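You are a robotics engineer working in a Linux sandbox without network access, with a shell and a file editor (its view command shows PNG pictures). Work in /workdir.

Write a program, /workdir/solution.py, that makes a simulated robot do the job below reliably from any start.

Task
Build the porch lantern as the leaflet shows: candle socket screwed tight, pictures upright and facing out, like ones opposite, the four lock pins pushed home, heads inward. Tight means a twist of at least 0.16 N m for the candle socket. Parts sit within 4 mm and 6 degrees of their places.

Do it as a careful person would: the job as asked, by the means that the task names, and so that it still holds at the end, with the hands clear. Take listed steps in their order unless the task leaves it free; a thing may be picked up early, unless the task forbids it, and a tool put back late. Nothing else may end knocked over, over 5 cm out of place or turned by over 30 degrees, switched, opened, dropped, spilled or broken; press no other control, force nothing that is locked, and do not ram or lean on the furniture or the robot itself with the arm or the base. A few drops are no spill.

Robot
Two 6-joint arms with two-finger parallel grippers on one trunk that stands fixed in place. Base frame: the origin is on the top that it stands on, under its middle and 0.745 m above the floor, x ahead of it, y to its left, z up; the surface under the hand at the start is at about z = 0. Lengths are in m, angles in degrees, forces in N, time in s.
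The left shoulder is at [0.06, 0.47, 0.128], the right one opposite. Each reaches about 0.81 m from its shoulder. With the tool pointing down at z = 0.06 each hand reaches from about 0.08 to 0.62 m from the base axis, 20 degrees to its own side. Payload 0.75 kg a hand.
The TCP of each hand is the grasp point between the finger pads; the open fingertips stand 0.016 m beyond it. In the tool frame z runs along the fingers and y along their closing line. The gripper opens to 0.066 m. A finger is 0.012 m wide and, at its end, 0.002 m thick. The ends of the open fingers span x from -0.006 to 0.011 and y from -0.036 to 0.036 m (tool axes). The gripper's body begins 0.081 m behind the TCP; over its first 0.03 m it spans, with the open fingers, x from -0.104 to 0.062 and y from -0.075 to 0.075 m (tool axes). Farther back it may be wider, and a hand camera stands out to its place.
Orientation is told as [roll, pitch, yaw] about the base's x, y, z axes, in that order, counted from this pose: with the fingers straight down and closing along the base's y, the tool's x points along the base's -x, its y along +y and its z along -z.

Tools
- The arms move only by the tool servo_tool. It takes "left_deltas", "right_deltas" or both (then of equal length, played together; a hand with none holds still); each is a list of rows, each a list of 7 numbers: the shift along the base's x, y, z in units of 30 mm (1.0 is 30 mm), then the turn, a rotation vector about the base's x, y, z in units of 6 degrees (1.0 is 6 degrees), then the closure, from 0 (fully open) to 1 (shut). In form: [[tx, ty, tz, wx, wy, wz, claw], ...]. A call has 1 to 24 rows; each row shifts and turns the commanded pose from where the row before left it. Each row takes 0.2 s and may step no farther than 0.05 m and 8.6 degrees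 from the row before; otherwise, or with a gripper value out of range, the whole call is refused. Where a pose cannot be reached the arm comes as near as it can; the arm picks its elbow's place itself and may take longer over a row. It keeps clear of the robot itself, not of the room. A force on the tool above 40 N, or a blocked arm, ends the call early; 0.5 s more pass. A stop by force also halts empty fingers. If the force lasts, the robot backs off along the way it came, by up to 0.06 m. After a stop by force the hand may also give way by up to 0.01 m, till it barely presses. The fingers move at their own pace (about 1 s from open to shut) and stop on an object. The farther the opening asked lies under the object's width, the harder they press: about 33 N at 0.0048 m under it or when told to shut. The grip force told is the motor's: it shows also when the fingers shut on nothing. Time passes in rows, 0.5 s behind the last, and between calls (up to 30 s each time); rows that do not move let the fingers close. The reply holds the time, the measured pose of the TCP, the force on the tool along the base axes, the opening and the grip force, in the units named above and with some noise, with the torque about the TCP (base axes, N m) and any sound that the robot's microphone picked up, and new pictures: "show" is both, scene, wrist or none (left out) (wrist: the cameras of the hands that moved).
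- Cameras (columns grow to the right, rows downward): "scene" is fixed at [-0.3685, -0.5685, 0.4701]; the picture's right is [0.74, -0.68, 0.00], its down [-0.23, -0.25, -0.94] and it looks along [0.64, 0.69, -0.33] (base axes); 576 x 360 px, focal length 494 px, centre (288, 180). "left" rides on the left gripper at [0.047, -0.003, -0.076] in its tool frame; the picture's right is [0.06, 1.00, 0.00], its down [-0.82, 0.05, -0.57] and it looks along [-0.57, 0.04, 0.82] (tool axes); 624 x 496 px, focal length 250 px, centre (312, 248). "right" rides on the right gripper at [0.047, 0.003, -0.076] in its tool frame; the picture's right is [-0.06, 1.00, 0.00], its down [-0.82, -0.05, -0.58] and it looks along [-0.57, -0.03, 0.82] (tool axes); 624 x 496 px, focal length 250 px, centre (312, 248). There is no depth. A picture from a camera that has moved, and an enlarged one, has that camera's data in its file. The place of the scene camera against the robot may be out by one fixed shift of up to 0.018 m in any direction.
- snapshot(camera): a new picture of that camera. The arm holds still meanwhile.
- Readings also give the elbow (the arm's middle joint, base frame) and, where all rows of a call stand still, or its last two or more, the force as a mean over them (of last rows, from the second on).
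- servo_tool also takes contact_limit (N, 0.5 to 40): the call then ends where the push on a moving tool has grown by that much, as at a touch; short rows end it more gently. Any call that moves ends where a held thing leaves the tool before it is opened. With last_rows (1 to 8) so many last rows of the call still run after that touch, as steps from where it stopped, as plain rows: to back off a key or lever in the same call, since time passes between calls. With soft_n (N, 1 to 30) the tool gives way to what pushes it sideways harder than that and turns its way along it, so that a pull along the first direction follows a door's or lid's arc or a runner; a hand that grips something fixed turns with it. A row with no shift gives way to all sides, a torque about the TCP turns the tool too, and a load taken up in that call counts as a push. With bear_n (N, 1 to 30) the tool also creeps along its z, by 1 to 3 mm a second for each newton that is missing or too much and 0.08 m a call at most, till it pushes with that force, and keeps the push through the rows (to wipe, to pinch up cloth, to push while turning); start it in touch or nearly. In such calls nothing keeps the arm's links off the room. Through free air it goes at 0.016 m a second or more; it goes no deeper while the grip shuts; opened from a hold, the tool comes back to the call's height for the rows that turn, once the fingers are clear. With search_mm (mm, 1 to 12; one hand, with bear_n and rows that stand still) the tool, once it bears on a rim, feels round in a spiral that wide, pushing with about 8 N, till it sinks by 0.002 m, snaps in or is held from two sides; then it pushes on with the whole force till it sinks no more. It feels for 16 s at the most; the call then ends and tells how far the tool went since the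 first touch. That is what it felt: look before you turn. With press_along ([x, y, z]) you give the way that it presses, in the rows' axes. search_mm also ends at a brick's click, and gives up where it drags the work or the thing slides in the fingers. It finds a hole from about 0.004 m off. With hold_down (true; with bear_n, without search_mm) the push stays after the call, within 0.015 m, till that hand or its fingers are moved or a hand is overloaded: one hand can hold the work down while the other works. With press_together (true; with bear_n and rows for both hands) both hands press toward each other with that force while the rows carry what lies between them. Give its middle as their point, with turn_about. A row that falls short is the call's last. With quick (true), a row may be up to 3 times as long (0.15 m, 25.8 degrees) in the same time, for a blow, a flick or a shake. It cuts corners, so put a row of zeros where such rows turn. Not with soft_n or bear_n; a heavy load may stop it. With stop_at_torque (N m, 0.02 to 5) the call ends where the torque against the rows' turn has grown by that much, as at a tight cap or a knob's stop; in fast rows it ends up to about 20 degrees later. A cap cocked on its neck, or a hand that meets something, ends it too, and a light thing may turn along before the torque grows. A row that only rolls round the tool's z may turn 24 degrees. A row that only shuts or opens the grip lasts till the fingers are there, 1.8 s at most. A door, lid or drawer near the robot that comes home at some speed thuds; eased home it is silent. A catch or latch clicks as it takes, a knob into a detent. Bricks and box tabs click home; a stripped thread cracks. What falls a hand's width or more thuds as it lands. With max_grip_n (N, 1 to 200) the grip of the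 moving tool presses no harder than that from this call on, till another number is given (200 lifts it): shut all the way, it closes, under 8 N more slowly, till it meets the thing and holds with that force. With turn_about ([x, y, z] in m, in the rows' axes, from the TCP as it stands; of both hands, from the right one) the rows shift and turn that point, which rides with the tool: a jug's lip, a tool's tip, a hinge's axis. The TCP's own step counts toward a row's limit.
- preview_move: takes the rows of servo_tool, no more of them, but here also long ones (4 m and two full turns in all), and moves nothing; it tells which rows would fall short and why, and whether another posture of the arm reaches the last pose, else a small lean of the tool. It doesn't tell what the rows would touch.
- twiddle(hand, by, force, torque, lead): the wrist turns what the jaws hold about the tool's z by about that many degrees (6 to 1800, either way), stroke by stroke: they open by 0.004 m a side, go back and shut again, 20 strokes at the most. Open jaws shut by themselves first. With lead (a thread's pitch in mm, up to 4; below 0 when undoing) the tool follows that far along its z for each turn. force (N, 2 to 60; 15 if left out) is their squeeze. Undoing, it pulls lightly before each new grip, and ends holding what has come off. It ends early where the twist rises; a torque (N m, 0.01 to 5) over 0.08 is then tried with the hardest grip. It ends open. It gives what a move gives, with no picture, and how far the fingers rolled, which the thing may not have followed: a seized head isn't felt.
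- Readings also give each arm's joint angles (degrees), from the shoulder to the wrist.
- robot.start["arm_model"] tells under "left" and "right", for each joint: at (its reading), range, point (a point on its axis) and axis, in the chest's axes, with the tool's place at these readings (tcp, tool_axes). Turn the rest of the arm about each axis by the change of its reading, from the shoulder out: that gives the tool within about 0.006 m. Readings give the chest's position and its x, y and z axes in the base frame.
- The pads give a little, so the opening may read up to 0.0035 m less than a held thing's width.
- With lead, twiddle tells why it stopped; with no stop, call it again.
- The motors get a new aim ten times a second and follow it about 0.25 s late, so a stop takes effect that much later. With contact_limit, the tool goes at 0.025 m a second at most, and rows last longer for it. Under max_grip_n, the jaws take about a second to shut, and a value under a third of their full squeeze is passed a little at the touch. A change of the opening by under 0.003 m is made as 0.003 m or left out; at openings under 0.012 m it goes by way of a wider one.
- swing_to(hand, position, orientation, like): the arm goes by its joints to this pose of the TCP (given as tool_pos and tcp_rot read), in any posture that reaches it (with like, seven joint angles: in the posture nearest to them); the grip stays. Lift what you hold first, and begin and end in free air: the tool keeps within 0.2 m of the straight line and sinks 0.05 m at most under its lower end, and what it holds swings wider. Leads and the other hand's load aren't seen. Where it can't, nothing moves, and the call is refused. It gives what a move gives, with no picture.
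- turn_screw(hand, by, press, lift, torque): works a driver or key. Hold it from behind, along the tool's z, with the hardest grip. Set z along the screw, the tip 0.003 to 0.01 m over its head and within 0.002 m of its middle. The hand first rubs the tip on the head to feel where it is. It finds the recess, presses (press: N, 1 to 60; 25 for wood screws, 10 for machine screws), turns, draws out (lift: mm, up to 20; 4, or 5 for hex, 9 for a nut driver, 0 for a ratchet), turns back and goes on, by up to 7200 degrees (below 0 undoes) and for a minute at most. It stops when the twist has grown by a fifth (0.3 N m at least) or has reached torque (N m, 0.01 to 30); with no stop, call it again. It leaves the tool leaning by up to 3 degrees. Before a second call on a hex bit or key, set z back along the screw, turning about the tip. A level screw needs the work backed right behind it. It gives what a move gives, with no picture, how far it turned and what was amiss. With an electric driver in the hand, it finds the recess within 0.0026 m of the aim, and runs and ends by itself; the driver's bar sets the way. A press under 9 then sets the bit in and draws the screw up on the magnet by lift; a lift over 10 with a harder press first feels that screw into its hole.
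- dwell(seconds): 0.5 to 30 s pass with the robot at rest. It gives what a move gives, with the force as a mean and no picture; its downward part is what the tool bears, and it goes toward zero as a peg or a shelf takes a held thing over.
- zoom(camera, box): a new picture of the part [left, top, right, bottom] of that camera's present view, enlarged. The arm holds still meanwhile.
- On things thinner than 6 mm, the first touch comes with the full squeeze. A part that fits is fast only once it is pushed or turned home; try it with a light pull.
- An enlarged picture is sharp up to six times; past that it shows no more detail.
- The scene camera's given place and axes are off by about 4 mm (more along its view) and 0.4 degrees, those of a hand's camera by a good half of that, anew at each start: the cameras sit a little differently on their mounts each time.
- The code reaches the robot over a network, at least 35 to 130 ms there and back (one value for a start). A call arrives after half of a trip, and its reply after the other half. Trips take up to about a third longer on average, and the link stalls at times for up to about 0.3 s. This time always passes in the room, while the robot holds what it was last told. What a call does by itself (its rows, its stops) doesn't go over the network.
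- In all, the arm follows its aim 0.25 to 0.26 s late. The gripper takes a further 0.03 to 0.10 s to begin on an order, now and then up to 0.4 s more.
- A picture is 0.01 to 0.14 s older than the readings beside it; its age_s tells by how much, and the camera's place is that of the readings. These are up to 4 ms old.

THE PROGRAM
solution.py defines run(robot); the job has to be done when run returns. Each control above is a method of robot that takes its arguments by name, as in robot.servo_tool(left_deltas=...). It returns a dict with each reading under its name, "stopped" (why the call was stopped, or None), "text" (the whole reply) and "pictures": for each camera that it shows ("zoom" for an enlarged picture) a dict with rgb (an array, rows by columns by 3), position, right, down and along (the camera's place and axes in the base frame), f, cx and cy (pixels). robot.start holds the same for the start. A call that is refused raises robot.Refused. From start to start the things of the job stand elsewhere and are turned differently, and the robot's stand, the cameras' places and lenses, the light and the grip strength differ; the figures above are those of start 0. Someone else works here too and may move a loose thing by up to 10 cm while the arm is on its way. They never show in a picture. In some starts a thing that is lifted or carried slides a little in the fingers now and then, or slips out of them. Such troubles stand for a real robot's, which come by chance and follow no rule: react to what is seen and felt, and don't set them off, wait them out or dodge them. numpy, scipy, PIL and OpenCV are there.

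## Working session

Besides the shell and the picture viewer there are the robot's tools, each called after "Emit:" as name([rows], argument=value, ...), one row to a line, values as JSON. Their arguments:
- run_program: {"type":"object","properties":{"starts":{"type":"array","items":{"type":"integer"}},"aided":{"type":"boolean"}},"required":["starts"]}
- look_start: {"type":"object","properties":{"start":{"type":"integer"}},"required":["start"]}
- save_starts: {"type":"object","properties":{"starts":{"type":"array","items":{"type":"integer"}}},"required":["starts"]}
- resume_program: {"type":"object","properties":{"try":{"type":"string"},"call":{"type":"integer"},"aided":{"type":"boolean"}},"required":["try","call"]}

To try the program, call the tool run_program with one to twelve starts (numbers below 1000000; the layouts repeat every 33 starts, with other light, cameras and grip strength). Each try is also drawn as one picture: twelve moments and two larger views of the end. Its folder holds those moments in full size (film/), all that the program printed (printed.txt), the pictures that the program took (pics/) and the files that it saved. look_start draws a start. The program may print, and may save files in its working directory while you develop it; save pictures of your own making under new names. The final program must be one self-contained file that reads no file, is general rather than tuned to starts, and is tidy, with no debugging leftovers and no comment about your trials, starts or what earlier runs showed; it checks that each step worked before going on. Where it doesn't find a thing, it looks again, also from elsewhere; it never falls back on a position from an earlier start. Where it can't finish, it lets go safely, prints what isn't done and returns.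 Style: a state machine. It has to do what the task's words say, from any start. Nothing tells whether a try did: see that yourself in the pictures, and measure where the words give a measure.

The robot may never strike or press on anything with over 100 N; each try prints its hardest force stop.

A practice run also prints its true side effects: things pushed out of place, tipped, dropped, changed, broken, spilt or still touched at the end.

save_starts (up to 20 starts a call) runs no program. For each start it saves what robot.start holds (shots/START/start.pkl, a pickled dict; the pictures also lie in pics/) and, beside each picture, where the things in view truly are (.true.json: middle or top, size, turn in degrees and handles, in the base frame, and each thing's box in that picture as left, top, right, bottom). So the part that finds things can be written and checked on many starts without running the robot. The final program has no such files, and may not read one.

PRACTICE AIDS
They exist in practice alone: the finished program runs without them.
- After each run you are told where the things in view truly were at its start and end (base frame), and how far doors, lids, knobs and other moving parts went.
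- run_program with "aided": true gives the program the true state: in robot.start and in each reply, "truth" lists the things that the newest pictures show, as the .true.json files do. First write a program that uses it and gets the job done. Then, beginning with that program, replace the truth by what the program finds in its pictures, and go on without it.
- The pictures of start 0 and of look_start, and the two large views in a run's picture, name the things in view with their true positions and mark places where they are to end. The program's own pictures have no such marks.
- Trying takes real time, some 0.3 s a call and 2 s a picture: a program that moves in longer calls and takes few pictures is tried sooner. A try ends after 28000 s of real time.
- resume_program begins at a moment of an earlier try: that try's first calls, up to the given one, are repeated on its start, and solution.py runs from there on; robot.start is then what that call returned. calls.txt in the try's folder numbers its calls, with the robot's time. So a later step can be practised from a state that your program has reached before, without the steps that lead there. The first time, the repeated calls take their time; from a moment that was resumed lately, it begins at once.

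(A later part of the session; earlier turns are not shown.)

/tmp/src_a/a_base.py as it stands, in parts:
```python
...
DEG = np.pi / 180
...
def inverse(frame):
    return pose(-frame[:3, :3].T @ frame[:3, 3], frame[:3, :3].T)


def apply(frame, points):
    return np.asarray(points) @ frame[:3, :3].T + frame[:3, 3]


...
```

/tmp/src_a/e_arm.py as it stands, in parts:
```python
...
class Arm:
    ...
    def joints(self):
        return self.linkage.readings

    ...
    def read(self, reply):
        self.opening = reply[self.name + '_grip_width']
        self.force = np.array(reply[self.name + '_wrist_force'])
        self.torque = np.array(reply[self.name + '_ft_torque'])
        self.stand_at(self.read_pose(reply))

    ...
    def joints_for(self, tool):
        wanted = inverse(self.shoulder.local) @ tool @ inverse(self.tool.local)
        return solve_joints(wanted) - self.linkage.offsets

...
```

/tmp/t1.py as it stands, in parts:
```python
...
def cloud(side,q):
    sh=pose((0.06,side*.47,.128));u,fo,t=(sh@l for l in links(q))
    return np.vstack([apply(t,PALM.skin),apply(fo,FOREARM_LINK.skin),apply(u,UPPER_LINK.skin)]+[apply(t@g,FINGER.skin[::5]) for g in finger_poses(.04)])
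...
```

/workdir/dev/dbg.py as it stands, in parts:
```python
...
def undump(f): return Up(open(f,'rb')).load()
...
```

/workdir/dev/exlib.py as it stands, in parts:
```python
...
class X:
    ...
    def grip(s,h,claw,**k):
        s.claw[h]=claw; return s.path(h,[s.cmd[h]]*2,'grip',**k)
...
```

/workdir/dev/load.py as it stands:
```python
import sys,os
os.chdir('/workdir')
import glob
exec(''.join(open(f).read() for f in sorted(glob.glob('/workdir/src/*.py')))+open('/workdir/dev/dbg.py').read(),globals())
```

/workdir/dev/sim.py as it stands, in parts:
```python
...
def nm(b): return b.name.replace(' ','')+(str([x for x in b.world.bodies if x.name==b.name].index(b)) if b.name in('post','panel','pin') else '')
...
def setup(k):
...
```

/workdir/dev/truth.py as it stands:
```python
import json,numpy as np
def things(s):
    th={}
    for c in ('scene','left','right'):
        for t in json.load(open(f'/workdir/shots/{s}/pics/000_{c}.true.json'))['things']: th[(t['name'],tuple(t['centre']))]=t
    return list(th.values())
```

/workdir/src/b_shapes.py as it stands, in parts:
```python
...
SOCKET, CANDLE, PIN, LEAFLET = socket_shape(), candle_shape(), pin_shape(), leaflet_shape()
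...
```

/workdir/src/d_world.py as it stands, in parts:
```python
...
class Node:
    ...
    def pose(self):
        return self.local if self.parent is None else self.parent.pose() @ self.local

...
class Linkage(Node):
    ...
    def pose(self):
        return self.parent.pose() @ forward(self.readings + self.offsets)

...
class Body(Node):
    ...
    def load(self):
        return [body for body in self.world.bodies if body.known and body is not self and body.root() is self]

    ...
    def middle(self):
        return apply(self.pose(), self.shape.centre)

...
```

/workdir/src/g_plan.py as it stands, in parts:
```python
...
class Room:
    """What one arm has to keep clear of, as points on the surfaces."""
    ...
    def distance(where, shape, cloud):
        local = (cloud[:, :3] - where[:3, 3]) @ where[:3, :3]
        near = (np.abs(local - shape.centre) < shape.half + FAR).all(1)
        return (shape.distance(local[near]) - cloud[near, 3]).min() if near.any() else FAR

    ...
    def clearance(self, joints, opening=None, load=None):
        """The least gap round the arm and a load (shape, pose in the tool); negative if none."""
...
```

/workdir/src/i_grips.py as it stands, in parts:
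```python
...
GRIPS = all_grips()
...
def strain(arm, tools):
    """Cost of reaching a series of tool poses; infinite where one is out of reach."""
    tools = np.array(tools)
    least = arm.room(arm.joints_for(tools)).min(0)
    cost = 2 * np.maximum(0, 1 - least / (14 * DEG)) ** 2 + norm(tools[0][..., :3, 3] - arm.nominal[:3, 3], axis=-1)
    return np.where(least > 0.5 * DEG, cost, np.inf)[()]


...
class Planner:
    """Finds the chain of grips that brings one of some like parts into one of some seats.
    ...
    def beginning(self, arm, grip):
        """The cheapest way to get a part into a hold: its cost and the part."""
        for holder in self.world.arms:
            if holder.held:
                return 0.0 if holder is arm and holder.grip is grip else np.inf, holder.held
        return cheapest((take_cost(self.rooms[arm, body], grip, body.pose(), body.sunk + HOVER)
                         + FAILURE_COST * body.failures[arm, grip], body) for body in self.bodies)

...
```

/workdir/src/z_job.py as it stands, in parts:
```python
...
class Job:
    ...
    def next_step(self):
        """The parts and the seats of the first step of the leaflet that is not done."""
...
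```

```bash
cd /workdir; cat > dev/t.py <<'E'
import sys; sys.argv=['x']; __name__='m'
exec(open('/workdir/dev/sim.py').read())
for k in (8,10):
    job=setup(k)
    while job.state!='screw':
        job.state=getattr(job,job.state)()
    arm=job.move.arm; print(k,OUT,arm.joints/DEG); OUT.clear()
    print({nm(b):(b.middle()*1e3).round().tolist() for b in job.world.bodies})
    r=Room(arm,[job.base],slack=0)
    for j6 in range(-160,161,20):
        j=arm.joints.copy(); j[5]=j6*DEG
        solids=arm.solids(j,job.move.grip.wide)
        who=min(((Room.distance(w,s,np.c_[apply(b.pose(),b.shape.skin),np.zeros(len(b.shape.skin))]),i,nm(b)) for i,(w,s) in enumerate(solids[:3]) for b in job.world.bodies if b not in(job.base,job.socket)))
        print(j6,'%.1f %.1f'%(r.clearance(j,job.move.grip.wide)*1e3,r.clearance(j,0.042)*1e3),'%.1f'%(who[0]*1e3),who[1:])
E
OMP_NUM_THREADS=1 python dev/t.py
```

```text
8 ['?pin3', 'socket:l0'] [-53.99652939  28.93971703  82.30932049   6.95494814  70.41689017
 129.18296261]
{'base': [334.0, 83.0, 21.0], 'frame': [422.0, 496.0, 22.0], 'socket': [334.0, 83.0, 49.0], 'candle': [473.0, 12.0, 36.0], 'postholder': [339.0, 257.0, 16.0], 'panelholder': [365.0, -211.0, 13.0], 'leaflet': [640.0, 80.0, 132.0], 'post0': [313.0, 295.0, 106.0], 'post1': [377.0, 283.0, 106.0], 'post2': [301.0, 231.0, 106.0], 'post3': [365.0, 219.0, 106.0], 'panel0': [311.0, -180.0, 78.0], 'panel1': [343.0, -198.0, 78.0], 'panel2': [425.0, -246.0, 78.0], 'panel3': [381.0, -221.0, 78.0], 'pin0': [258.0, 401.0, 8.0], 'pin1': [448.0, 273.0, 8.0], 'pin2': [192.0, -50.0, 8.0], 'pin3': [159.0, -126.0, 8.0]}
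-160 14.5 14.5 19.5 (2, 'post2')
-140 3.6 3.6 8.6 (2, 'post3')
-120 2.9 2.9 7.9 (2, 'post3')
-100 25.0 25.0 30.1 (2, 'post3')
-80 25.0 25.0 35.0 (0, 'candle')
-60 25.0 25.0 35.0 (0, 'candle')
-40 25.0 25.0 35.0 (0, 'candle')
-20 25.0 25.0 35.0 (0, 'candle')
0 25.0 25.0 35.0 (0, 'candle')
20 25.0 25.0 35.0 (0, 'candle')
40 25.0 25.0 35.0 (0, 'candle')
60 25.0 25.0 35.0 (0, 'candle')
80 25.0 25.0 35.0 (0, 'candle')
100 25.0 25.0 35.0 (0, 'candle')
120 25.0 25.0 35.0 (0, 'candle')
140 25.0 25.0 35.0 (0, 'candle')
160 25.0 25.0 35.0 (0, 'candle')
10 ['socket:r0T', 'socket:l0'] [-54.43673111  26.38466072  83.96972774   0.75670794  69.75787811
 127.25806289]
{'base': [330.0, 89.0, 21.0], 'frame': [291.0, 454.0, 22.0], 'socket': [330.0, 89.0, 49.0], 'candle': [201.0, -7.0, 36.0], 'postholder': [257.0, 281.0, 16.0], 'panelholder': [373.0, -224.0, 13.0], 'leaflet': [640.0, 80.0, 132.0], 'post0': [217.0, 304.0, 106.0], 'post1': [280.0, 321.0, 106.0], 'post2': [235.0, 241.0, 106.0], 'post3': [297.0, 259.0, 106.0], 'panel0': [314.0, -204.0, 78.0], 'panel1': [349.0, -216.0, 78.0], 'panel2': [439.0, -247.0, 78.0], 'panel3': [391.0, -230.0, 78.0], 'pin0': [148.0, 277.0, 8.0], 'pin1': [515.0, 516.0, 8.0], 'pin2': [380.0, 233.0, 8.0], 'pin3': [113.0, 184.0, 8.0]}
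-160 25.0 25.0 35.0 (0, 'candle')
-140 25.0 25.0 35.0 (2, 'post3')
-120 25.0 25.0 35.0 (0, 'candle')
-100 25.0 25.0 35.0 (0, 'candle')
-80 25.0 25.0 35.0 (0, 'candle')
-60 25.0 25.0 35.0 (0, 'candle')
-40 25.0 25.0 35.0 (0, 'candle')
-20 25.0 25.0 35.0 (0, 'candle')
0 25.0 25.0 35.0 (0, 'candle')
20 9.0 9.0 35.0 (0, 'candle')
40 12.8 12.8 35.0 (0, 'candle')
60 7.8 7.8 35.0 (0, 'candle')
80 25.0 25.0 35.0 (0, 'candle')
100 25.0 25.0 35.0 (0, 'candle')
120 25.0 25.0 35.0 (0, 'candle')
140 25.0 25.0 35.0 (0, 'candle')
160 25.0 25.0 35.0 (0, 'candle')
```

```bash
cd /workdir; cat > dev/t.py <<'E'
import sys; sys.argv=['x']; __name__='m'
exec(open('/workdir/dev/sim.py').read())
for k in (10,):
    job=setup(k)
    while job.state!='screw':
        job.state=getattr(job,job.state)()
    arm=job.move.arm; print(k,OUT,arm.joints/DEG); OUT.clear()
    r=Room(arm,[job.base],slack=0)
    for j6 in range(-160,161,20):
        j=arm.joints.copy(); j[5]=j6*DEG
        solids=arm.solids(j,job.move.grip.wide)
        out=[]
        for w,s in solids:
            d=s.distance(apply(inverse(w),r.cloud[:,:3]))-r.cloud[:,3]
            d[r.pedestal]=1
            out.append('%.0f@%s'%(d.min()*1e3,(r.cloud[d.argmin(),:3]*1e3).round().astype(int).tolist()))
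        print(j6,'%.1f'%(r.clearance(j,job.move.grip.wide)*1e3),*out)
E
OMP_NUM_THREADS=1 python dev/t.py;  SRC=/tmp/src_a OMP_NUM_THREADS=1 python dev/t.py
```

```text
10 ['socket:r0T', 'socket:l0'] [-54.43673111  26.38466072  83.96972774   0.75670794  69.75787811
 127.25806289]
-160 25.0 92@[217, -2, 52] 112@[309, -56, 199] 41@[233, 229, 171] 86@[303, 256, 202] 94@[210, 308, 200]
-140 25.0 81@[205, 10, 52] 120@[259, 224, 31] 35@[295, 247, 119] 86@[303, 256, 202] 94@[210, 308, 200]
-120 25.0 83@[248, 234, 122] 93@[371, -75, 173] 60@[311, -57, 198] 86@[303, 256, 202] 94@[210, 308, 200]
-100 25.0 77@[310, 252, 122] 80@[369, -75, 174] 60@[369, -75, 174] 86@[303, 256, 202] 94@[210, 308, 200]
-80 25.0 101@[371, 236, 6] 60@[309, -56, 199] 38@[309, -56, 199] 86@[303, 256, 202] 94@[210, 308, 200]
-60 25.0 86@[228, 228, 122] 78@[309, -56, 199] 56@[309, -56, 199] 86@[303, 256, 202] 94@[210, 308, 200]
-40 25.0 80@[290, 246, 122] 77@[371, -75, 173] 56@[371, -75, 173] 86@[303, 256, 202] 94@[210, 308, 200]
-20 25.0 83@[310, 252, 102] 60@[311, -57, 198] 39@[311, -57, 198] 86@[303, 256, 202] 94@[210, 308, 200]
0 25.0 93@[382, 225, 16] 92@[303, -63, 190] 30@[369, -75, 174] 86@[303, 256, 202] 94@[210, 308, 200]
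20 9.0 109@[393, 217, 16] 92@[217, -2, 52] 14@[311, -57, 198] 86@[303, 256, 202] 94@[210, 308, 200]
40 12.8 118@[290, 246, 92] 86@[205, 10, 52] 18@[309, -56, 199] 86@[303, 256, 202] 94@[210, 308, 200]
60 7.8 98@[371, -75, 173] 83@[248, 234, 122] 13@[309, -57, 198] 86@[303, 256, 202] 94@[210, 308, 200]
80 25.0 80@[369, -75, 174] 77@[310, 252, 122] 51@[309, -56, 199] 86@[303, 256, 202] 94@[210, 308, 200]
100 25.0 60@[309, -56, 199] 98@[382, 225, 16] 38@[309, -56, 199] 86@[303, 256, 202] 94@[210, 308, 200]
120 25.0 78@[309, -56, 199] 86@[228, 228, 122] 56@[309, -56, 199] 86@[303, 256, 202] 94@[210, 308, 200]
140 25.0 77@[371, -75, 173] 80@[290, 246, 122] 56@[371, -75, 173] 86@[303, 256, 202] 94@[210, 308, 200]
160 25.0 60@[311, -57, 198] 88@[310, 252, 97] 38@[245, 233, 148] 86@[303, 256, 202] 94@[210, 308, 200]
10 ['socket:r0T', 'socket:l0', 'HIT-2@insert'] [-54.43673111  26.38466072  83.96972774   0.75670794  69.75787811
 127.25806289]
-160 5.0 9@[266, 22, 132] 96@[268, 20, 132] 10@[266, 22, 132] 64@[259, 9, 148] 94@[210, 308, 200]
-140 12.7 31@[266, 22, 132] 74@[268, 20, 132] 18@[222, 69, 115] 64@[259, 9, 148] 94@[210, 308, 200]
-120 6.0 20@[226, 72, 111] 46@[268, 20, 132] 11@[266, 22, 132] 64@[259, 9, 148] 94@[210, 308, 200]
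-100 9.2 45@[226, 72, 111] 49@[266, 22, 132] 14@[266, 22, 132] 64@[259, 9, 148] 94@[210, 308, 200]
-80 6.9 59@[227, 71, 112] 40@[268, 20, 132] 12@[266, 22, 132] 64@[259, 9, 148] 94@[210, 308, 200]
-60 17.5 60@[227, 71, 112] 22@[267, 20, 131] 22@[266, 22, 132] 64@[259, 9, 148] 94@[210, 308, 200]
-40 -6.4 69@[226, 72, 111] 15@[266, 22, 132] -1@[266, 18, 135] 64@[259, 9, 148] 94@[210, 308, 200]
-20 -1.0 83@[310, 252, 102] 24@[266, 22, 132] 4@[266, 22, 132] 64@[259, 9, 148] 94@[210, 308, 200]
0 -3.6 93@[382, 225, 16] 21@[268, 20, 132] 1@[268, 20, 132] 64@[259, 9, 148] 94@[210, 308, 200]
20 5.0 96@[268, 20, 132] 14@[266, 22, 132] 10@[266, 22, 132] 64@[259, 9, 148] 94@[210, 308, 200]
40 5.7 74@[268, 20, 132] 32@[227, 71, 112] 11@[268, 20, 132] 64@[259, 9, 148] 94@[210, 308, 200]
60 -13.8 50@[266, 22, 132] 25@[226, 72, 111] -9@[255, 5, 154] 64@[259, 9, 148] 94@[210, 308, 200]
80 -20.7 54@[266, 22, 132] 50@[226, 72, 111] -16@[254, 4, 156] 64@[259, 9, 148] 94@[210, 308, 200]
100 -2.6 45@[268, 20, 132] 60@[266, 22, 132] 2@[257, 18, 141] 64@[259, 9, 148] 94@[210, 308, 200]
120 -1.1 27@[268, 20, 132] 65@[227, 71, 112] 4@[201, 62, 136] 64@[259, 9, 148] 94@[210, 308, 200]
140 -6.4 15@[266, 22, 132] 69@[226, 72, 111] -1@[266, 18, 135] 64@[259, 9, 148] 94@[210, 308, 200]
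160 -1.0 24@[266, 22, 132] 88@[310, 252, 97] 4@[266, 22, 132] 64@[259, 9, 148] 94@[210, 308, 200]
```

```bash
cd /workdir; cat > dev/t.py <<'E'
import sys; sys.argv=['x']; __name__='m'
exec(open('/workdir/dev/sim.py').read())
for k in (10,):
    job=setup(k)
    while job.state!='screw':
        s=job.state
        job.state=getattr(job,job.state)()
        print(s,(job.right.joints/DEG).round(),(job.right.pose()[:3,3]*1e3).round())
E
OMP_NUM_THREADS=1 python dev/t.py | tail -22; sed -n 60,180p src/a_base.py
```

```text
study_finds [ 25. -42. 108.   0.  80.   0.] [ 274. -382.  355.]
choose [ 25. -42. 108.   0.  80.   0.] [ 274. -382.  355.]
study_finds [ 25. -42. 108.   0.  80.   0.] [ 274. -382.  355.]
choose [ 25. -42. 108.   0.  80.   0.] [ 274. -382.  355.]
study_finds [ 25. -42. 108.   0.  80.   0.] [ 274. -382.  355.]
choose [ 25. -42. 108.   0.  80.   0.] [ 274. -382.  355.]
study_finds [ 25. -42. 108.   0.  80.   0.] [ 274. -382.  355.]
choose [ 25. -42. 108.   0.  80.   0.] [ 274. -382.  355.]
study_finds [ 25. -42. 108.   0.  80.   0.] [ 274. -382.  355.]
choose [ 25. -42. 108.   0.  80.   0.] [ 274. -382.  355.]
approach [47. 43. 57.  0. 83. 75.] [437. -84.  58.]
grasp [47. 44. 58.  0. 81. 75.] [437. -84.  48.]
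carry [ 84.  30.  82.   0.  71. 146.] [120.  -0.  49.]
press [ 84.  32.  83.   0.  68. 146.] [120.   0.  32.]
release [ 84.  30.  81.   0.  72. 146.] [120.   0.  56.]
verify [ 84.  30.  81.   0.  72. 146.] [120.   0.  56.]
choose [ 84.  30.  81.   0.  72. 146.] [120.   0.  56.]
approach [ 25. -42. 108.   0.  80.  -0.] [ 274. -382.  355.]
grasp [ 25. -42. 108.   0.  80.  -0.] [ 274. -382.  355.]
carry [ 25. -42. 108.   0.  80.  -0.] [ 274. -382.  355.]
align [ 41.   6. 106.  59.  48. -53.] [338. -81. 193.]
insert [ 41.   6. 106.  59.  48. -53.] [338. -81. 193.]
def pose(position=(0, 0, 0), rotation=None):
    result = np.eye(4)
    result[:3, 3] = position
    if rotation is not None:
        result[:3, :3] = rotation
    return result


def inverse(frame):
    return pose(-frame[:3, :3].T @ frame[:3, 3], frame[:3, :3].T)


def apply(frame, points):
    return np.asarray(points) @ frame[:3, :3].T + frame[:3, 3]


def raised(frame, height):
    return pose(UP * height) @ frame


def small_pose(step):
    """Pose of a six-vector: a shift and a rotation vector."""
    return pose(step[:3], turn(step[3:]))


def difference(start, end):
    """Six-vector that leads from one pose to another, in the axes of the first."""
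    between = inverse(start) @ end
    return np.r_[between[:3, 3], turn_vector(between)]


def blend(start, end, share):
    return start @ small_pose(difference(start, end) * share)


def adjoint(frame):
    """Takes a small motion in a frame's own axes to the axes of its parent."""
    (x, y, z), rotation = frame[:3, 3], frame[:3, :3]
    result = np.zeros((6, 6))
    result[:3, :3] = result[3:, 3:] = rotation
    result[:3, 3:] = np.array([[0, -z, y], [z, 0, -x], [-y, x, 0]]) @ rotation
    return result


def shortened(vector, amount):
    return vector * max(0, 1 - amount / (norm(vector) + 1e-9))


def limited(vector, length):
    return vector - shortened(vector, length)


def spread(shift, angle):
    """Covariance of a pose from its standard deviations in mm and degrees."""
    return np.diag(np.r_[np.ones(3) * shift * MM, np.ones(3) * angle * DEG] ** 2)


def yaw_of(frame):
    return np.arctan2(frame[1, 0], frame[0, 0])


def tilt_of(frame):
    return np.arccos(np.clip(frame[2, 2], -1, 1))


def tool_rotation(heading, lean, spin=0.0):
    """Tool that points down, leaned towards a heading and spun about its own axis."""
    return rot_z(heading) @ rot_y(-lean) @ TOOL_DOWN @ rot_z(spin)


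# ---------------------------------------------------------------- arm kinematics

UPPER_ARM = np.array([0.06, 0.0, 0.3])
UPPER, CRANK = norm(UPPER_ARM), np.arctan2(UPPER_ARM[0], UPPER_ARM[2])
FOREARM = 0.3
HAND = 0.1997
STRETCH = 0.601
JOINT_LOW = np.array([-150, -100, 14, -168, 9, -168]) * DEG
JOINT_HIGH = np.array([150, 68, 152, 168, 125, 168]) * DEG
JOINT_STOPS = np.array([[-172, -103, 13, -174, 3, -174], [172, 69.8, 156, 174, 125.8, 174]]) * DEG


def links(joints):
    """Poses of the upper arm, the forearm and the tool, seen from the shoulder."""
    upper = rot_z(joints[0]) @ rot_y(joints[1])
    fore = upper @ rot_y(joints[2])
    hand = fore @ rot_z(joints[3]) @ rot_y(joints[4]) @ rot_z(joints[5])
    elbow = upper @ UPPER_ARM
    tool = elbow + fore[:, 2] * FOREARM + hand[:, 2] * HAND
    return pose(rotation=upper), pose(elbow, fore), pose(tool, hand)


def forward(joints):
    return links(joints)[2]


def joint_twists(joints):
    """The tool's motion about the shoulder for a unit turn of each joint."""
    upper, fore, tool = links(joints)
    wrist = tool[:3, 3] - HAND * tool[:3, 2]
    points = np.array([upper[:3, 3], upper[:3, 3], fore[:3, 3], wrist, wrist, wrist])
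    axes = np.array([UP, upper[:3, 1], upper[:3, 1], fore[:3, 2],
                     fore[:3, :3] @ rot_z(joints[3])[:, 1], tool[:3, 2]])
    return np.vstack([np.cross(points, axes).T, axes.T])


def solve_joints(tools):
    """Joint angles for tool poses seen from the shoulder; beyond reach the arm is stretched."""
    x, y, z = np.moveaxis(tools[..., :3, 3] - HAND * tools[..., :3, 2], -1, 0)
    cosine = (x * x + y * y + z * z - UPPER ** 2 - FOREARM ** 2) / (2 * UPPER * FOREARM)
    bend, waist = np.arccos(np.clip(cosine, -1, 1)), np.arctan2(y, x)
    slope = np.arctan2(np.hypot(x, y), z) - np.arctan2(FOREARM * np.sin(bend), UPPER + FOREARM * np.cos(bend))
    first, second, third = np.moveaxis(tools[..., :3, :3], (-2, -1), (0, 1))
    ahead, left = np.cos(waist) * first + np.sin(waist) * second, np.cos(waist) * second - np.sin(waist) * first
    c, s = np.cos(slope + bend), np.sin(slope + bend)
    down, outward = c * ahead - s * third, s * ahead + c * third
    return np.stack([waist, slope - CRANK, bend + CRANK, np.arctan2(left[2], down[2]),
                     np.arctan2(np.hypot(left[2], down[2]), outward[2]), np.arctan2(outward[1], -outward[0])], -1)
```

```bash
cd /workdir; for s in 5 6 9; do echo "--- $s"; grep -n "TEST\|FAILED\|PLAN\|MOVE\|fit candle\|== " runs/038_start$s/log.txt | awk '/TEST/{f=1} f' | cut -c1-170 | head -40; done; cat dev/extra_drop.py
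```

```text
--- 5
69:[96 p35 205s] TEST candle
70:[96 p35 205s] == study_finds real 446 cpu 39
73:[100 p36 216s] == choose real 467 cpu 41
74:[100 p36 216s] == study_finds real 467 cpu 41
77:[103 p37 224s] == choose real 486 cpu 43
78:[103 p37 224s] == study_finds real 486 cpu 43
81:[106 p38 230s] == choose real 502 cpu 45
82:[106 p38 230s] == study_finds real 502 cpu 45
85:[109 p39 236s] == choose real 518 cpu 47
86:[109 p39 236s] == study_finds real 518 cpu 47
91:[112 p40 244s] == choose real 535 cpu 49
92:[112 p40 244s] PLAN 0.8 candle left grip80 lean0 [-2.  1. 51.] -> [181. 133.  15.] short0 35s
93:[112 p40 244s] == approach real 675 cpu 84
94:[112 p40 244s] MOVE candle left grip80 lean0 [-2.  1. 51.] -> [181. 133.  15.] short0
100:[120 p42 290s] == grasp real 720 cpu 86
106:[137 p44 306s] == carry real 747 cpu 87
108:[139 p44 308s] FAILED carry the candle slipped out of the left hand
109:[139 p44 308s] == recover real 755 cpu 87
110:[141 p44 314s] == choose real 756 cpu 87
111:[141 p44 314s] == seek real 756 cpu 87
117:[150 p46 341s] == choose real 803 cpu 93
118:[150 p46 341s] == survey real 803 cpu 93
121:[155 p48 353s] left fit candle 126 0.13 s1.0 BAD 2.7
122:[156 p49 353s] left fit candle 111 0.87 s2.2 9.6
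123:[156 p49 353s] left fit candle 133 0.77 s1.7 5.5
127:[156 p49 353s] == choose real 827 cpu 96
128:[156 p49 353s] == study_finds real 827 cpu 96
131:[159 p50 360s] left fit candle 112 0.81 s1.2 0.2
132:[159 p50 360s] left fit candle 145 0.51 s1.5 0.2
135:[162 p51 366s] left fit candle 155 0.75 s0.7 0.1
136:[162 p51 366s] left fit candle 185 0.44 s2.4 BAD 0.5
138:[162 p51 366s] == choose real 845 cpu 98
139:[162 p51 366s] PLAN inf None 23s
140:[162 p51 366s] PLAN inf None 23s
141:[162 p51 366s] FAILED choose no grip brings the candle to its place
142:[162 p51 366s] == recover real 1006 cpu 144
143:[164 p51 398s] == choose real 1030 cpu 144
144:[164 p51 398s] == seek real 1030 cpu 144
145:[164 p51 398s] == choose real 1030 cpu 144
146:[164 p51 398s] == survey real 1030 cpu 144
--- 6
74:[97 p37 204s] TEST candle
75:[97 p37 204s] == study_finds real 441 cpu 43
78:[101 p38 218s] == choose real 464 cpu 45
79:[101 p38 218s] == study_finds real 464 cpu 45
82:[106 p39 236s] == choose real 500 cpu 49
83:[106 p39 236s] == study_finds real 500 cpu 49
86:[110 p40 247s] == choose real 520 cpu 51
87:[110 p40 247s] == study_finds real 520 cpu 51
90:[113 p41 252s] == choose real 534 cpu 53
91:[113 p41 252s] == study_finds real 534 cpu 53
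96:[117 p42 264s] == choose real 557 cpu 55
97:[117 p42 264s] PLAN 2.4 candle right grip29 lean68 [-7. -4. 47.] -> [539. -67.  15.] short0 6s
98:[117 p42 264s] == approach real 583 cpu 61
99:[117 p42 264s] MOVE candle right grip29 lean68 [-7. -4. 47.] -> [539. -67.  15.] short0
106:[127 p44 292s] == grasp real 623 cpu 64
112:[143 p46 310s] == carry real 655 cpu 67
115:[148 p46 331s] FAILED carry the candle slipped out of the right hand
116:[148 p46 331s] == recover real 695 cpu 70
117:[150 p46 338s] == choose real 697 cpu 70
118:[150 p46 338s] == seek real 697 cpu 70
125:[159 p48 356s] == choose real 726 cpu 74
126:[159 p48 356s] == survey real 726 cpu 74
131:[168 p51 377s] right fit candle 105 0.07 s0.8 BAD 2.4
132:[169 p52 377s] right fit candle 92 0.17 s3.4 BAD 9.3
133:[169 p52 377s] right fit candle 98 0.11 s2.5 BAD 6.5
136:[174 p54 390s] right fit candle 51 0.28 s1.7 BAD 5.0
137:[174 p54 390s] right fit candle 58 0.29 s2.2 BAD 7.6
140:[179 p56 401s] right fit candle 119 0.06 s0.7 BAD 1.9
141:[180 p57 401s] right fit candle 83 0.82 s2.3 12.4
142:[180 p57 401s] right fit candle 102 0.82 s2.0 6.3
146:[180 p57 401s] == choose real 806 cpu 84
147:[180 p57 401s] == study_finds real 806 cpu 84
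150:[183 p58 406s] right fit candle 123 0.74 s0.3 0.2
151:[183 p58 406s] right fit candle 153 0.61 s0.3 0.0
154:[186 p59 411s] right fit candle 137 0.70 s0.8 0.2
155:[186 p59 411s] right fit candle 169 0.56 s0.5 0.2
157:[186 p59 411s] == choose real 822 cpu 86
158:[186 p59 411s] PLAN inf None 3s
159:[186 p59 411s] PLAN inf None 3s
160:[186 p59 411s] FAILED choose no grip brings the candle to its place
--- 9
101:[129 p62 242s] TEST candle
102:[129 p62 242s] == study_finds real 617 cpu 66
105:[132 p63 250s] == choose real 634 cpu 68
106:[132 p63 250s] == study_finds real 634 cpu 68
109:[135 p64 256s] == choose real 645 cpu 70
110:[135 p64 256s] == study_finds real 645 cpu 70
113:[138 p65 263s] == choose real 658 cpu 72
114:[138 p65 263s] == study_finds real 658 cpu 72
117:[141 p66 268s] == choose real 668 cpu 73
118:[141 p66 268s] == study_finds real 669 cpu 73
123:[144 p67 274s] == choose real 683 cpu 74
124:[144 p67 274s] PLAN 0.7 candle left grip64 lean0 [-1.  2. 51.] -> [308. 298.  15.] short0 15s
125:[144 p67 274s] == approach real 726 cpu 89
126:[144 p67 274s] MOVE candle left grip64 lean0 [-1.  2. 51.] -> [308. 298.  15.] short0
132:[153 p69 307s] == grasp real 760 cpu 91
138:[170 p71 324s] == carry real 784 cpu 91
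140:[173 p71 331s] FAILED carry the candle slipped out of the left hand
141:[173 p71 331s] == recover real 796 cpu 92
142:[175 p71 337s] == choose real 797 cpu 92
143:[175 p71 337s] == seek real 797 cpu 92
149:[184 p73 363s] == choose real 839 cpu 96
150:[184 p73 363s] == survey real 839 cpu 96
153:[189 p75 372s] left fit candle 95 0.14 s1.3 BAD 3.6
154:[190 p76 372s] left fit candle 118 0.84 s1.5 6.2
155:[190 p76 372s] left fit candle 137 0.75 s1.8 5.1
159:[190 p76 372s] == choose real 861 cpu 99
160:[190 p76 372s] == study_finds real 861 cpu 99
163:[193 p77 381s] left fit candle 136 0.75 s0.4 0.1
164:[193 p77 381s] left fit candle 165 0.56 s0.6 0.2
167:[197 p78 393s] left fit candle 128 0.81 s0.7 0.2
168:[197 p78 393s] left fit candle 126 0.36 s0.5 BAD 0.1
170:[197 p78 393s] == choose real 887 cpu 102
171:[197 p78 393s] PLAN inf None 12s
172:[197 p78 393s] PLAN inf None 13s
173:[197 p78 393s] FAILED choose no grip brings the candle to its place
174:[197 p78 393s] == recover real 983 cpu 127
175:[199 p78 421s] == choose real 997 cpu 127
176:[199 p78 421s] == seek real 998 cpu 128
177:[199 p78 421s] == choose real 998 cpu 128
178:[199 p78 421s] == survey real 998 cpu 128
TESTS={0:'socket',1:'socket',4:'socket',5:'candle',6:'candle',9:'candle',13:'post',19:'post',20:'post',25:'post',15:'pin',30:'pin'}
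DR=np.random.default_rng(int(time.time()*1e3)%100000)
def which(robot):
    return min(TESTS,key=lambda k:norm(np.subtract(pickle.load(open(f'/workdir/shots/{k}/start.pkl','rb'))['left_tool_pos'],robot.start['left_tool_pos'])))
@wrap(Job,'choose')
def _(old,s):
    if 'kind' not in D: D['kind']=TESTS[which(D['robot'])];D['drops']=0;log('TEST',D['kind'])
    k=D['kind']
    if 'survey' in s.passed and not D.get('faked') and not s.finds:
        D['faked']=1;s.passed|={s.base,s.socket,s.candle,*s.pins}
        for b in {'candle':[s.socket],'post':[s.socket,s.candle],'pin':[s.socket,s.candle]}.get(k,[]): b.seat,b.fast=Seat(None,b.pose()),True
        D['part']=None
    if D.get('done'): raise KeyboardInterrupt
    return old(s)
@wrap(Job,'room_making_move')
def _(old,s):
    if D['kind']!='pin': return None
    p=D['part'] or s.pins[0];sp=[x for x in free_spots(Room(s.left,[p,*s.world.arms]),.05) if .12<norm(x-p.middle())<.3]
    m=Planner(s.world,[p],[Seat(None,pose(sp[i],rot_z(DR.uniform(0,7)))) for i in DR.permutation(len(sp))[:4]],s.noise()).best()[1]
    if not m: raise StepFailed('test: no grip')
    return m
@wrap(Job,'carry')
def _(old,s):
    b,a,seat=s.move.body,s.move.arm,s.move.seat;D['part']=b
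    if D['drops']>=3 or not seat.parent and b.shape is not PIN: return old(s)
    D['drops']+=1;s.setbacks=0;s.park(s.other(a));a.anchor()
    for _ in range(60):
        g=seat.waiting();lo=.35
        if D['drops']>1 or b.shape is PIN:
            ang=DR.uniform(0,7);g=pose(g[:3,3]+(*DR.normal(0,.07,2),DR.uniform(.03,.12)),turn(np.array([np.cos(ang),np.sin(ang),0])*DR.uniform(10,60)*DEG*(D['drops']>1))@g[:3,:3]);lo=.6
        j=a.joints_for(g@inverse(b.local))
        if a.room(j)>0 and (D['drops']==1 and b.shape is not PIN or Room(a).clearance(j,load=(b.shape,b.local))>.015): break
    ch=[a.joints]+Room(a).route(j);path=[st for x,y in zip(ch,ch[1:]) for st in joint_line(x,y)[::-2][::-1]]
    rows=a.rows([p-a.sag for p in path+path[-1:]],.025);i=int(len(rows)*DR.uniform(lo,.9));rows+=[[0.]*6+[1.] for _ in range(8)]
    for r in rows[i:i+4]: r[6]=float(1-min(a.grip.width+.012,WIDEST)/WIDEST)
    w=a.pose_at(path[int(i/(len(rows)-8)*len(path))])@b.local;say('DROP',nm(b),(w[:3,3]*1e3).round(),'tilt %.0f'%(tilt_of(w)/DEG))
    a.send(rows);raise StepFailed('test: it did not fall')
@wrap(Job,'study_finds')
def _(old,s):
    b=s.finds[-1];r=old(s)
    if D.get('drops'): say('FOUND',nm(b),(b.middle()*1e3).round(),'z',b.pose()[:3,2].round(2),'votes',b.votes.round())
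    return r
@wrap(Job,'release')
def _(old,s):
    r=old(s)
    if D['drops']>=3 and (s.move.body.seat or D['kind']=='pin'): D['done']=1
    return r
STOP=lambda s,name: name=='screw' or D['n']>620 or s.setbacks>3
```

```bash
cd /workdir; cat > dev/t.py <<'E'
exec(open('/workdir/dev/load.py').read())
for f in ('038_start5/s0162_choose','038_start6/s0186_choose','038_start9/s0197_choose'):
    job,n,pic=undump(f'runs/{f}.pkl')
    c=job.candle; print(f,(c.pose()[:3]*[1,1,1,1e3]).round(2),c.sunk)
    bodies,seats=job.next_step()
    P=Planner(job.world,bodies,seats)
    t=time.time();st=[P.beginning(*h)[0] for h in P.holds]
    print('starts',[(h[0].name[0],h[1].lean,round(s,1)) for h,s in zip(P.holds,st) if s<np.inf],time.time()-t)
    for (a,g) in P.holds:
        tool=c.pose()@g.pose
        if tool[2,2]<-0.8: print('  ',a.name[0],g.lean,(tool[:3,3]*1e3).round(),tool[:3,2].round(2),'strain %.1f'%strain(a,[tool]),(a.joints_for(tool)/DEG).round(),'cl %.1f'%(1e3*P.rooms[a,c].clearance(a.joints_for(tool),g.wide)))
print(collections.Counter(g.lean for g in GRIPS[CANDLE]))
E
OMP_NUM_THREADS=1 python dev/t.py
```

```text
038_start5/s0162_choose [[  0.02  -0.34   0.94 240.88]
 [  0.     0.94   0.34 121.86]
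 [ -1.    -0.01   0.02  18.55]] 0.0
starts [] 0.3105185031890869
   l 56 [286. 139.  27.] [-0.5  -0.19 -0.84] strain 0.4 [-43.  28.  97. -27.  75. -47.] cl -20.0
   l 68 [285. 138.  28.] [-0.33 -0.13 -0.94] strain 0.4 [-48.  23. 100. -18.  67. -55.] cl -18.7
   l 80 [283. 137.  29.] [-0.14 -0.06 -0.99] strain 0.4 [-53.  19. 104.  -7.  60. -66.] cl -1.9
   l 92 [281. 137.  30.] [ 0.06  0.01 -1.  ] strain 0.4 [-59.  17. 106.   7.  56. -79.] cl -0.7
   l 68 [286. 134.  27.] [-0.49  0.31 -0.81] strain 0.4 [-52.  41.  74.  -8.  99. -74.] cl -4.3
   l 80 [285. 133.  28.] [-0.31  0.4  -0.86] strain 0.4 [-57.  39.  76.   1.  96. -77.] cl -3.3
   l 92 [283. 132.  28.] [-0.12  0.48 -0.87] strain 0.4 [-62.  37.  78.  11.  94. -81.] cl -2.8
   l 68 [283. 142.  27.] [-0.17 -0.56 -0.81] strain 0.4 [-41.  14. 123. -51.  43. -11.] cl -29.3
   l 80 [281. 142.  28.] [ 0.03 -0.52 -0.85] strain 0.4 [-47.   9. 128. -46.  28. -21.] cl -30.0
   l 92 [279. 141.  28.] [ 0.23 -0.46 -0.86] strain 1.2 [-55.   6. 131. -19.  14. -53.] cl -25.6
   r 56 [286. 139.  27.] [-0.5  -0.19 -0.84] strain inf [ 63.  73.  12.  25. 119.  50.] cl -1000.0
   r 68 [285. 138.  28.] [-0.33 -0.13 -0.94] strain inf [ 65.  72.  12.  16. 112.  48.] cl -1000.0
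   r 80 [283. 137.  29.] [-0.14 -0.06 -0.99] strain inf [ 68.  70.  12.   7. 105.  48.] cl -1000.0
   r 92 [281. 137.  30.] [ 0.06  0.01 -1.  ] strain inf [71. 70. 12. -2. 98. 50.] cl -1000.0
   r 68 [286. 134.  27.] [-0.49  0.31 -0.81] strain inf [59. 73. 12. 36. 95. 35.] cl -1000.0
   r 80 [285. 133.  28.] [-0.31  0.4  -0.86] strain inf [61. 66. 23. 29. 80. 35.] cl -3.3
   r 92 [283. 132.  28.] [-0.12  0.48 -0.87] strain 0.6 [64. 52. 51. 23. 57. 34.] cl -2.8
   r 68 [283. 142.  27.] [-0.17 -0.56 -0.81] strain inf [ 70.  74.  12.  -1. 131.  55.] cl -1000.0
   r 80 [281. 142.  28.] [ 0.03 -0.52 -0.85] strain inf [ 73.  73.  12. -12. 126.  51.] cl -1000.0
   r 92 [279. 141.  28.] [ 0.23 -0.46 -0.86] strain inf [ 76.  73.  12. -21. 119.  49.] cl -1000.0
038_start6/s0186_choose [[   0.01    0.82    0.58  554.74]
 [  -0.02    0.58   -0.82 -194.05]
 [  -1.      0.      0.02   19.48]] 0.0
starts [] 0.10860490798950195
   l 56 [ 583. -234.   27.] [-0.31  0.44 -0.84] strain inf [-55.  75.  12.   5. 129.   5.] cl -1000.0
   l 68 [ 582. -232.   29.] [-0.2   0.29 -0.93] strain inf [-55.  73.  12.   5. 119.   5.] cl -1000.0
   l 80 [ 581. -231.   30.] [-0.09  0.13 -0.99] strain inf [-55.  72.  12.   5. 108.   5.] cl -1000.0
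   l 92 [ 579. -229.   30.] [ 0.03 -0.05 -1.  ] strain inf [-55.  72.  12.   4.  96.   5.] cl -1000.0
   l 68 [ 578. -235.   28.] [ 0.17  0.56 -0.81] strain inf [-61.  75.  12.  33. 119.   0.] cl -1000.0
   l 80 [ 577. -234.   29.] [ 0.31  0.41 -0.86] strain inf [-61.  74.  12.  34. 108.   0.] cl -1000.0
   l 92 [ 575. -232.   29.] [ 0.44  0.25 -0.86] strain inf [-62.  74.  12.  35.  97.   0.] cl -1000.0
   l 68 [ 585. -230.   28.] [-0.58  0.03 -0.81] strain inf [-49.  75.  12. -24. 120.   9.] cl -1000.0
   l 80 [ 585. -228.   29.] [-0.49 -0.16 -0.86] strain inf [-48.  74.  12. -25. 109.   9.] cl -1000.0
   l 92 [ 584. -226.   29.] [-0.38 -0.33 -0.86] strain inf [-48.  74.  12. -26.  98.   9.] cl -1000.0
   r 56 [ 583. -234.   27.] [-0.31  0.44 -0.84] strain inf [ 15.  73.  11.  30. 108.  76.] cl -1000.0
   r 68 [ 582. -232.   29.] [-0.2   0.29 -0.93] strain 2.0 [19. 61. 31. 18. 96. 74.] cl -28.2
   r 80 [ 581. -231.   30.] [-0.09  0.13 -0.99] strain 1.0 [23. 55. 39.  6. 89. 77.] cl -24.5
   r 92 [ 579. -229.   30.] [ 0.03 -0.05 -1.  ] strain 0.6 [27. 52. 45. -5. 84. 82.] cl -24.5
   r 68 [ 578. -235.   28.] [ 0.17  0.56 -0.81] strain 0.6 [16. 39. 79. 39. 51. 40.] cl -21.0
   r 80 [ 577. -234.   29.] [ 0.31  0.41 -0.86] strain 0.6 [20. 34. 85. 26. 39. 52.] cl -18.3
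   r 92 [ 575. -232.   29.] [ 0.44  0.25 -0.86] strain 0.6 [25. 32. 88.  3. 31. 76.] cl -6.6
   r 68 [ 585. -230.   28.] [-0.58  0.03 -0.81] strain inf [ 21.  74.  11.  14. 129.  88.] cl -1000.0
   r 80 [ 585. -228.   29.] [-0.49 -0.16 -0.86] strain inf [ 25.  73.  11.   2. 128.  84.] cl -1000.0
   r 92 [ 584. -226.   29.] [-0.38 -0.33 -0.86] strain inf [ 29.  73.  11. -11. 126.  80.] cl -1000.0
038_start9/s0197_choose [[  0.02  -0.19   0.98 289.07]
 [  0.01   0.98   0.19 256.58]
 [ -1.     0.01   0.02  18.42]] 0.0
starts [] 0.22566533088684082
   l 56 [337. 266.  26.] [-0.54 -0.1  -0.84] strain 0.4 [-25.  26. 101. -19.  85. -31.] cl -2.3
   l 68 [335. 265.  28.] [-0.35 -0.06 -0.93] strain 0.4 [-28.  19. 107. -14.  74. -35.] cl -2.3
   l 80 [333. 265.  29.] [-0.15 -0.02 -0.99] strain 0.4 [-32.  13. 114.  -7.  63. -42.] cl -2.3
   l 92 [331. 265.  29.] [ 0.05  0.02 -1.  ] strain 0.4 [-37.   8. 121.   3.  53. -53.] cl -2.3
   l 68 [336. 261.  26.] [-0.44  0.39 -0.81] strain 0.4 [-37.  32.  90.   2.  97. -58.] cl -0.9
   l 80 [334. 260.  27.] [-0.25  0.46 -0.85] strain 0.4 [-42.  28.  96.  10.  89. -62.] cl -0.9
   l 92 [332. 260.  28.] [-0.05  0.51 -0.86] strain 0.4 [-47.  24. 102.  18.  82. -68.] cl -0.9
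   l 68 [334. 269.  27.] [-0.27 -0.52 -0.81] strain 0.4 [-15.  14. 121. -41.  63.   4.] cl -32.1
   l 80 [332. 270.  27.] [-0.06 -0.51 -0.86] strain 0.4 [-18.   7. 130. -44.  49.   4.] cl -30.3
   l 92 [330. 270.  28.] [ 0.14 -0.47 -0.87] strain 0.4 [-22.   1. 138. -49.  34.   4.] cl -14.5
   r 56 [337. 266.  26.] [-0.54 -0.1  -0.84] strain inf [ 64.  74.  12.  28. 112.  56.] cl -1000.0
   r 68 [335. 265.  28.] [-0.35 -0.06 -0.93] strain inf [ 66.  73.  12.  18. 106.  55.] cl -1000.0
   r 80 [333. 265.  29.] [-0.15 -0.02 -0.99] strain inf [ 68.  72.  12.   8. 100.  55.] cl -1000.0
   r 92 [331. 265.  29.] [ 0.05  0.02 -1.  ] strain inf [71. 72. 12. -3. 94. 57.] cl -1000.0
   r 68 [336. 261.  26.] [-0.44  0.39 -0.81] strain inf [62. 74. 12. 35. 85. 41.] cl -1000.0
   r 80 [334. 260.  27.] [-0.25  0.46 -0.85] strain inf [64. 73. 12. 26. 76. 45.] cl -1000.0
   r 92 [332. 260.  28.] [-0.05  0.51 -0.86] strain inf [67. 73. 12. 15. 68. 51.] cl -1000.0
   r 68 [334. 269.  27.] [-0.27 -0.52 -0.81] strain inf [ 70.  75.  12.   4. 128.  63.] cl -1000.0
   r 80 [332. 270.  27.] [-0.06 -0.51 -0.86] strain inf [ 72.  74.  12.  -8. 123.  58.] cl -1000.0
   r 92 [330. 270.  28.] [ 0.14 -0.47 -0.87] strain inf [ 75.  74.  12. -18. 118.  55.] cl -1000.0
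Counter({0: 12, 8: 12, 16: 12, 24: 12, 32: 12, 40: 12, 48: 12, 56: 12, -8: 12, -16: 12, -24: 12, -32: 12, -40: 12, 68: 12, 80: 12, 92: 12})
```

```bash
cd /workdir && ls dev src && cat dev/build.sh && wc -l src/*.py && grep -n "def " src/z_job.py
```

```text
dev:
a.png
b.png
b1.py
build.sh
c1.py
cal0.pkl
col.pkl
col.py
d_base.png
d_candle.png
d_frame.png
d_panel.png
d_pin.png
d_post.png
d_socket.png
dbg.py
dims.py
e1.py
e2.py
e3.py
e4.py
e5.py
e6.py
ed.py
ex2.py
exlib.py
extra.py
extra_dims.py
extra_drop.py
fake.py
fit0.py
forces.py
fr.py
geo.py
kin.py
l1.png
l14.png
l23.png
lag.py
lay0.png
lay1.png
layouts.py
leaf.py
leaf2.py
leaf3.py
lf.sh
lg.sh
lint.py
load.py
m1.png
m2.png
mon.sh
mont.py
o1.txt
o2.txt
plan.py
reach.py
rect.py
sim.py
t.py
top.py
truth.py
vis0.py
wide.py

src:
a_base.py
b_shapes.py
c_vision.py
d_world.py
e_arm.py
f_find.py
g_plan.py
h_eyes.py
i_grips.py
z_job.py
#!/bin/bash
# usage: build.sh [resume pkl|-] [stop expr over s,name] ; dev build with harness
cd /workdir; R=${1:--}; [ "$R" = "-" ] && R=None || R="'/workdir/$R'"
S=$(python - <<'PY'
import re
t=open('/workdir/src/z_job.py').read()
print([m for m in re.findall(r"    def (\w+)\(self\):",t) if f"'{m}'" in t])
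PY
)
{ cat src/*.py dev/dbg.py; echo "RESUME=$R"; echo "STOP=lambda s,name: ${2:-False}"; echo "STATES=$S"; [ -f dev/extra.py ] && cat dev/extra.py; } > solution.py
python -c "exec(open('/workdir/solution.py').read());print(STATES)"
   179 src/a_base.py
   236 src/b_shapes.py
   196 src/c_vision.py
   250 src/d_world.py
   255 src/e_arm.py
   188 src/f_find.py
   143 src/g_plan.py
   269 src/h_eyes.py
   478 src/i_grips.py
   658 src/z_job.py
  2852 total
24:    def __init__(self, robot):
43:    def run(self):
54:    def other(self, arm):
57:    def park(self, arm):
62:    def free_arm(self, point):
69:    def noise(self):
72:    def back_off(self, arm, opening):
80:    def calibrate(self):
99:    def survey(self):
125:    def study_finds(self):
141:    def seek(self):
158:    def find_again(self, body):
168:    def doubted(self):
172:    def fill_holders(self):
183:    def place_rack(self, rails):
199:    def study_posts(self):
213:    def study_panels(self):
243:    def next_step(self):
255:    def room_making_move(self):
278:    def choose(self):
319:    def approach(self):
338:    def reach_in(self):
345:    def grasp(self):
373:    def drag(self):
379:    def carry(self):
394:    def tool_goal(self, gap):
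398:    def sight(self, cameras):
408:    def sight_from_aside(self, limits):
425:    def align(self):
431:    def feed(self, gap, step, way=None, **options):
438:    def insert(self):
455:    def press(self):
470:    def pinch(self):
482:    def screw(self):
500:    def tighten(self, end):
513:    def regrip(self):
527:    def let_go(self, opening):
541:    def release(self):
552:    def examine(self, body, arm, first_view=0):
573:    def verify(self):
592:    def inspect(self):
608:    def recover(self):
625:    def guess_fall(self, body, seat):
627:        def over(where):
637:    def give_up(self):
648:    def finish(self):
657:def run(robot):
```

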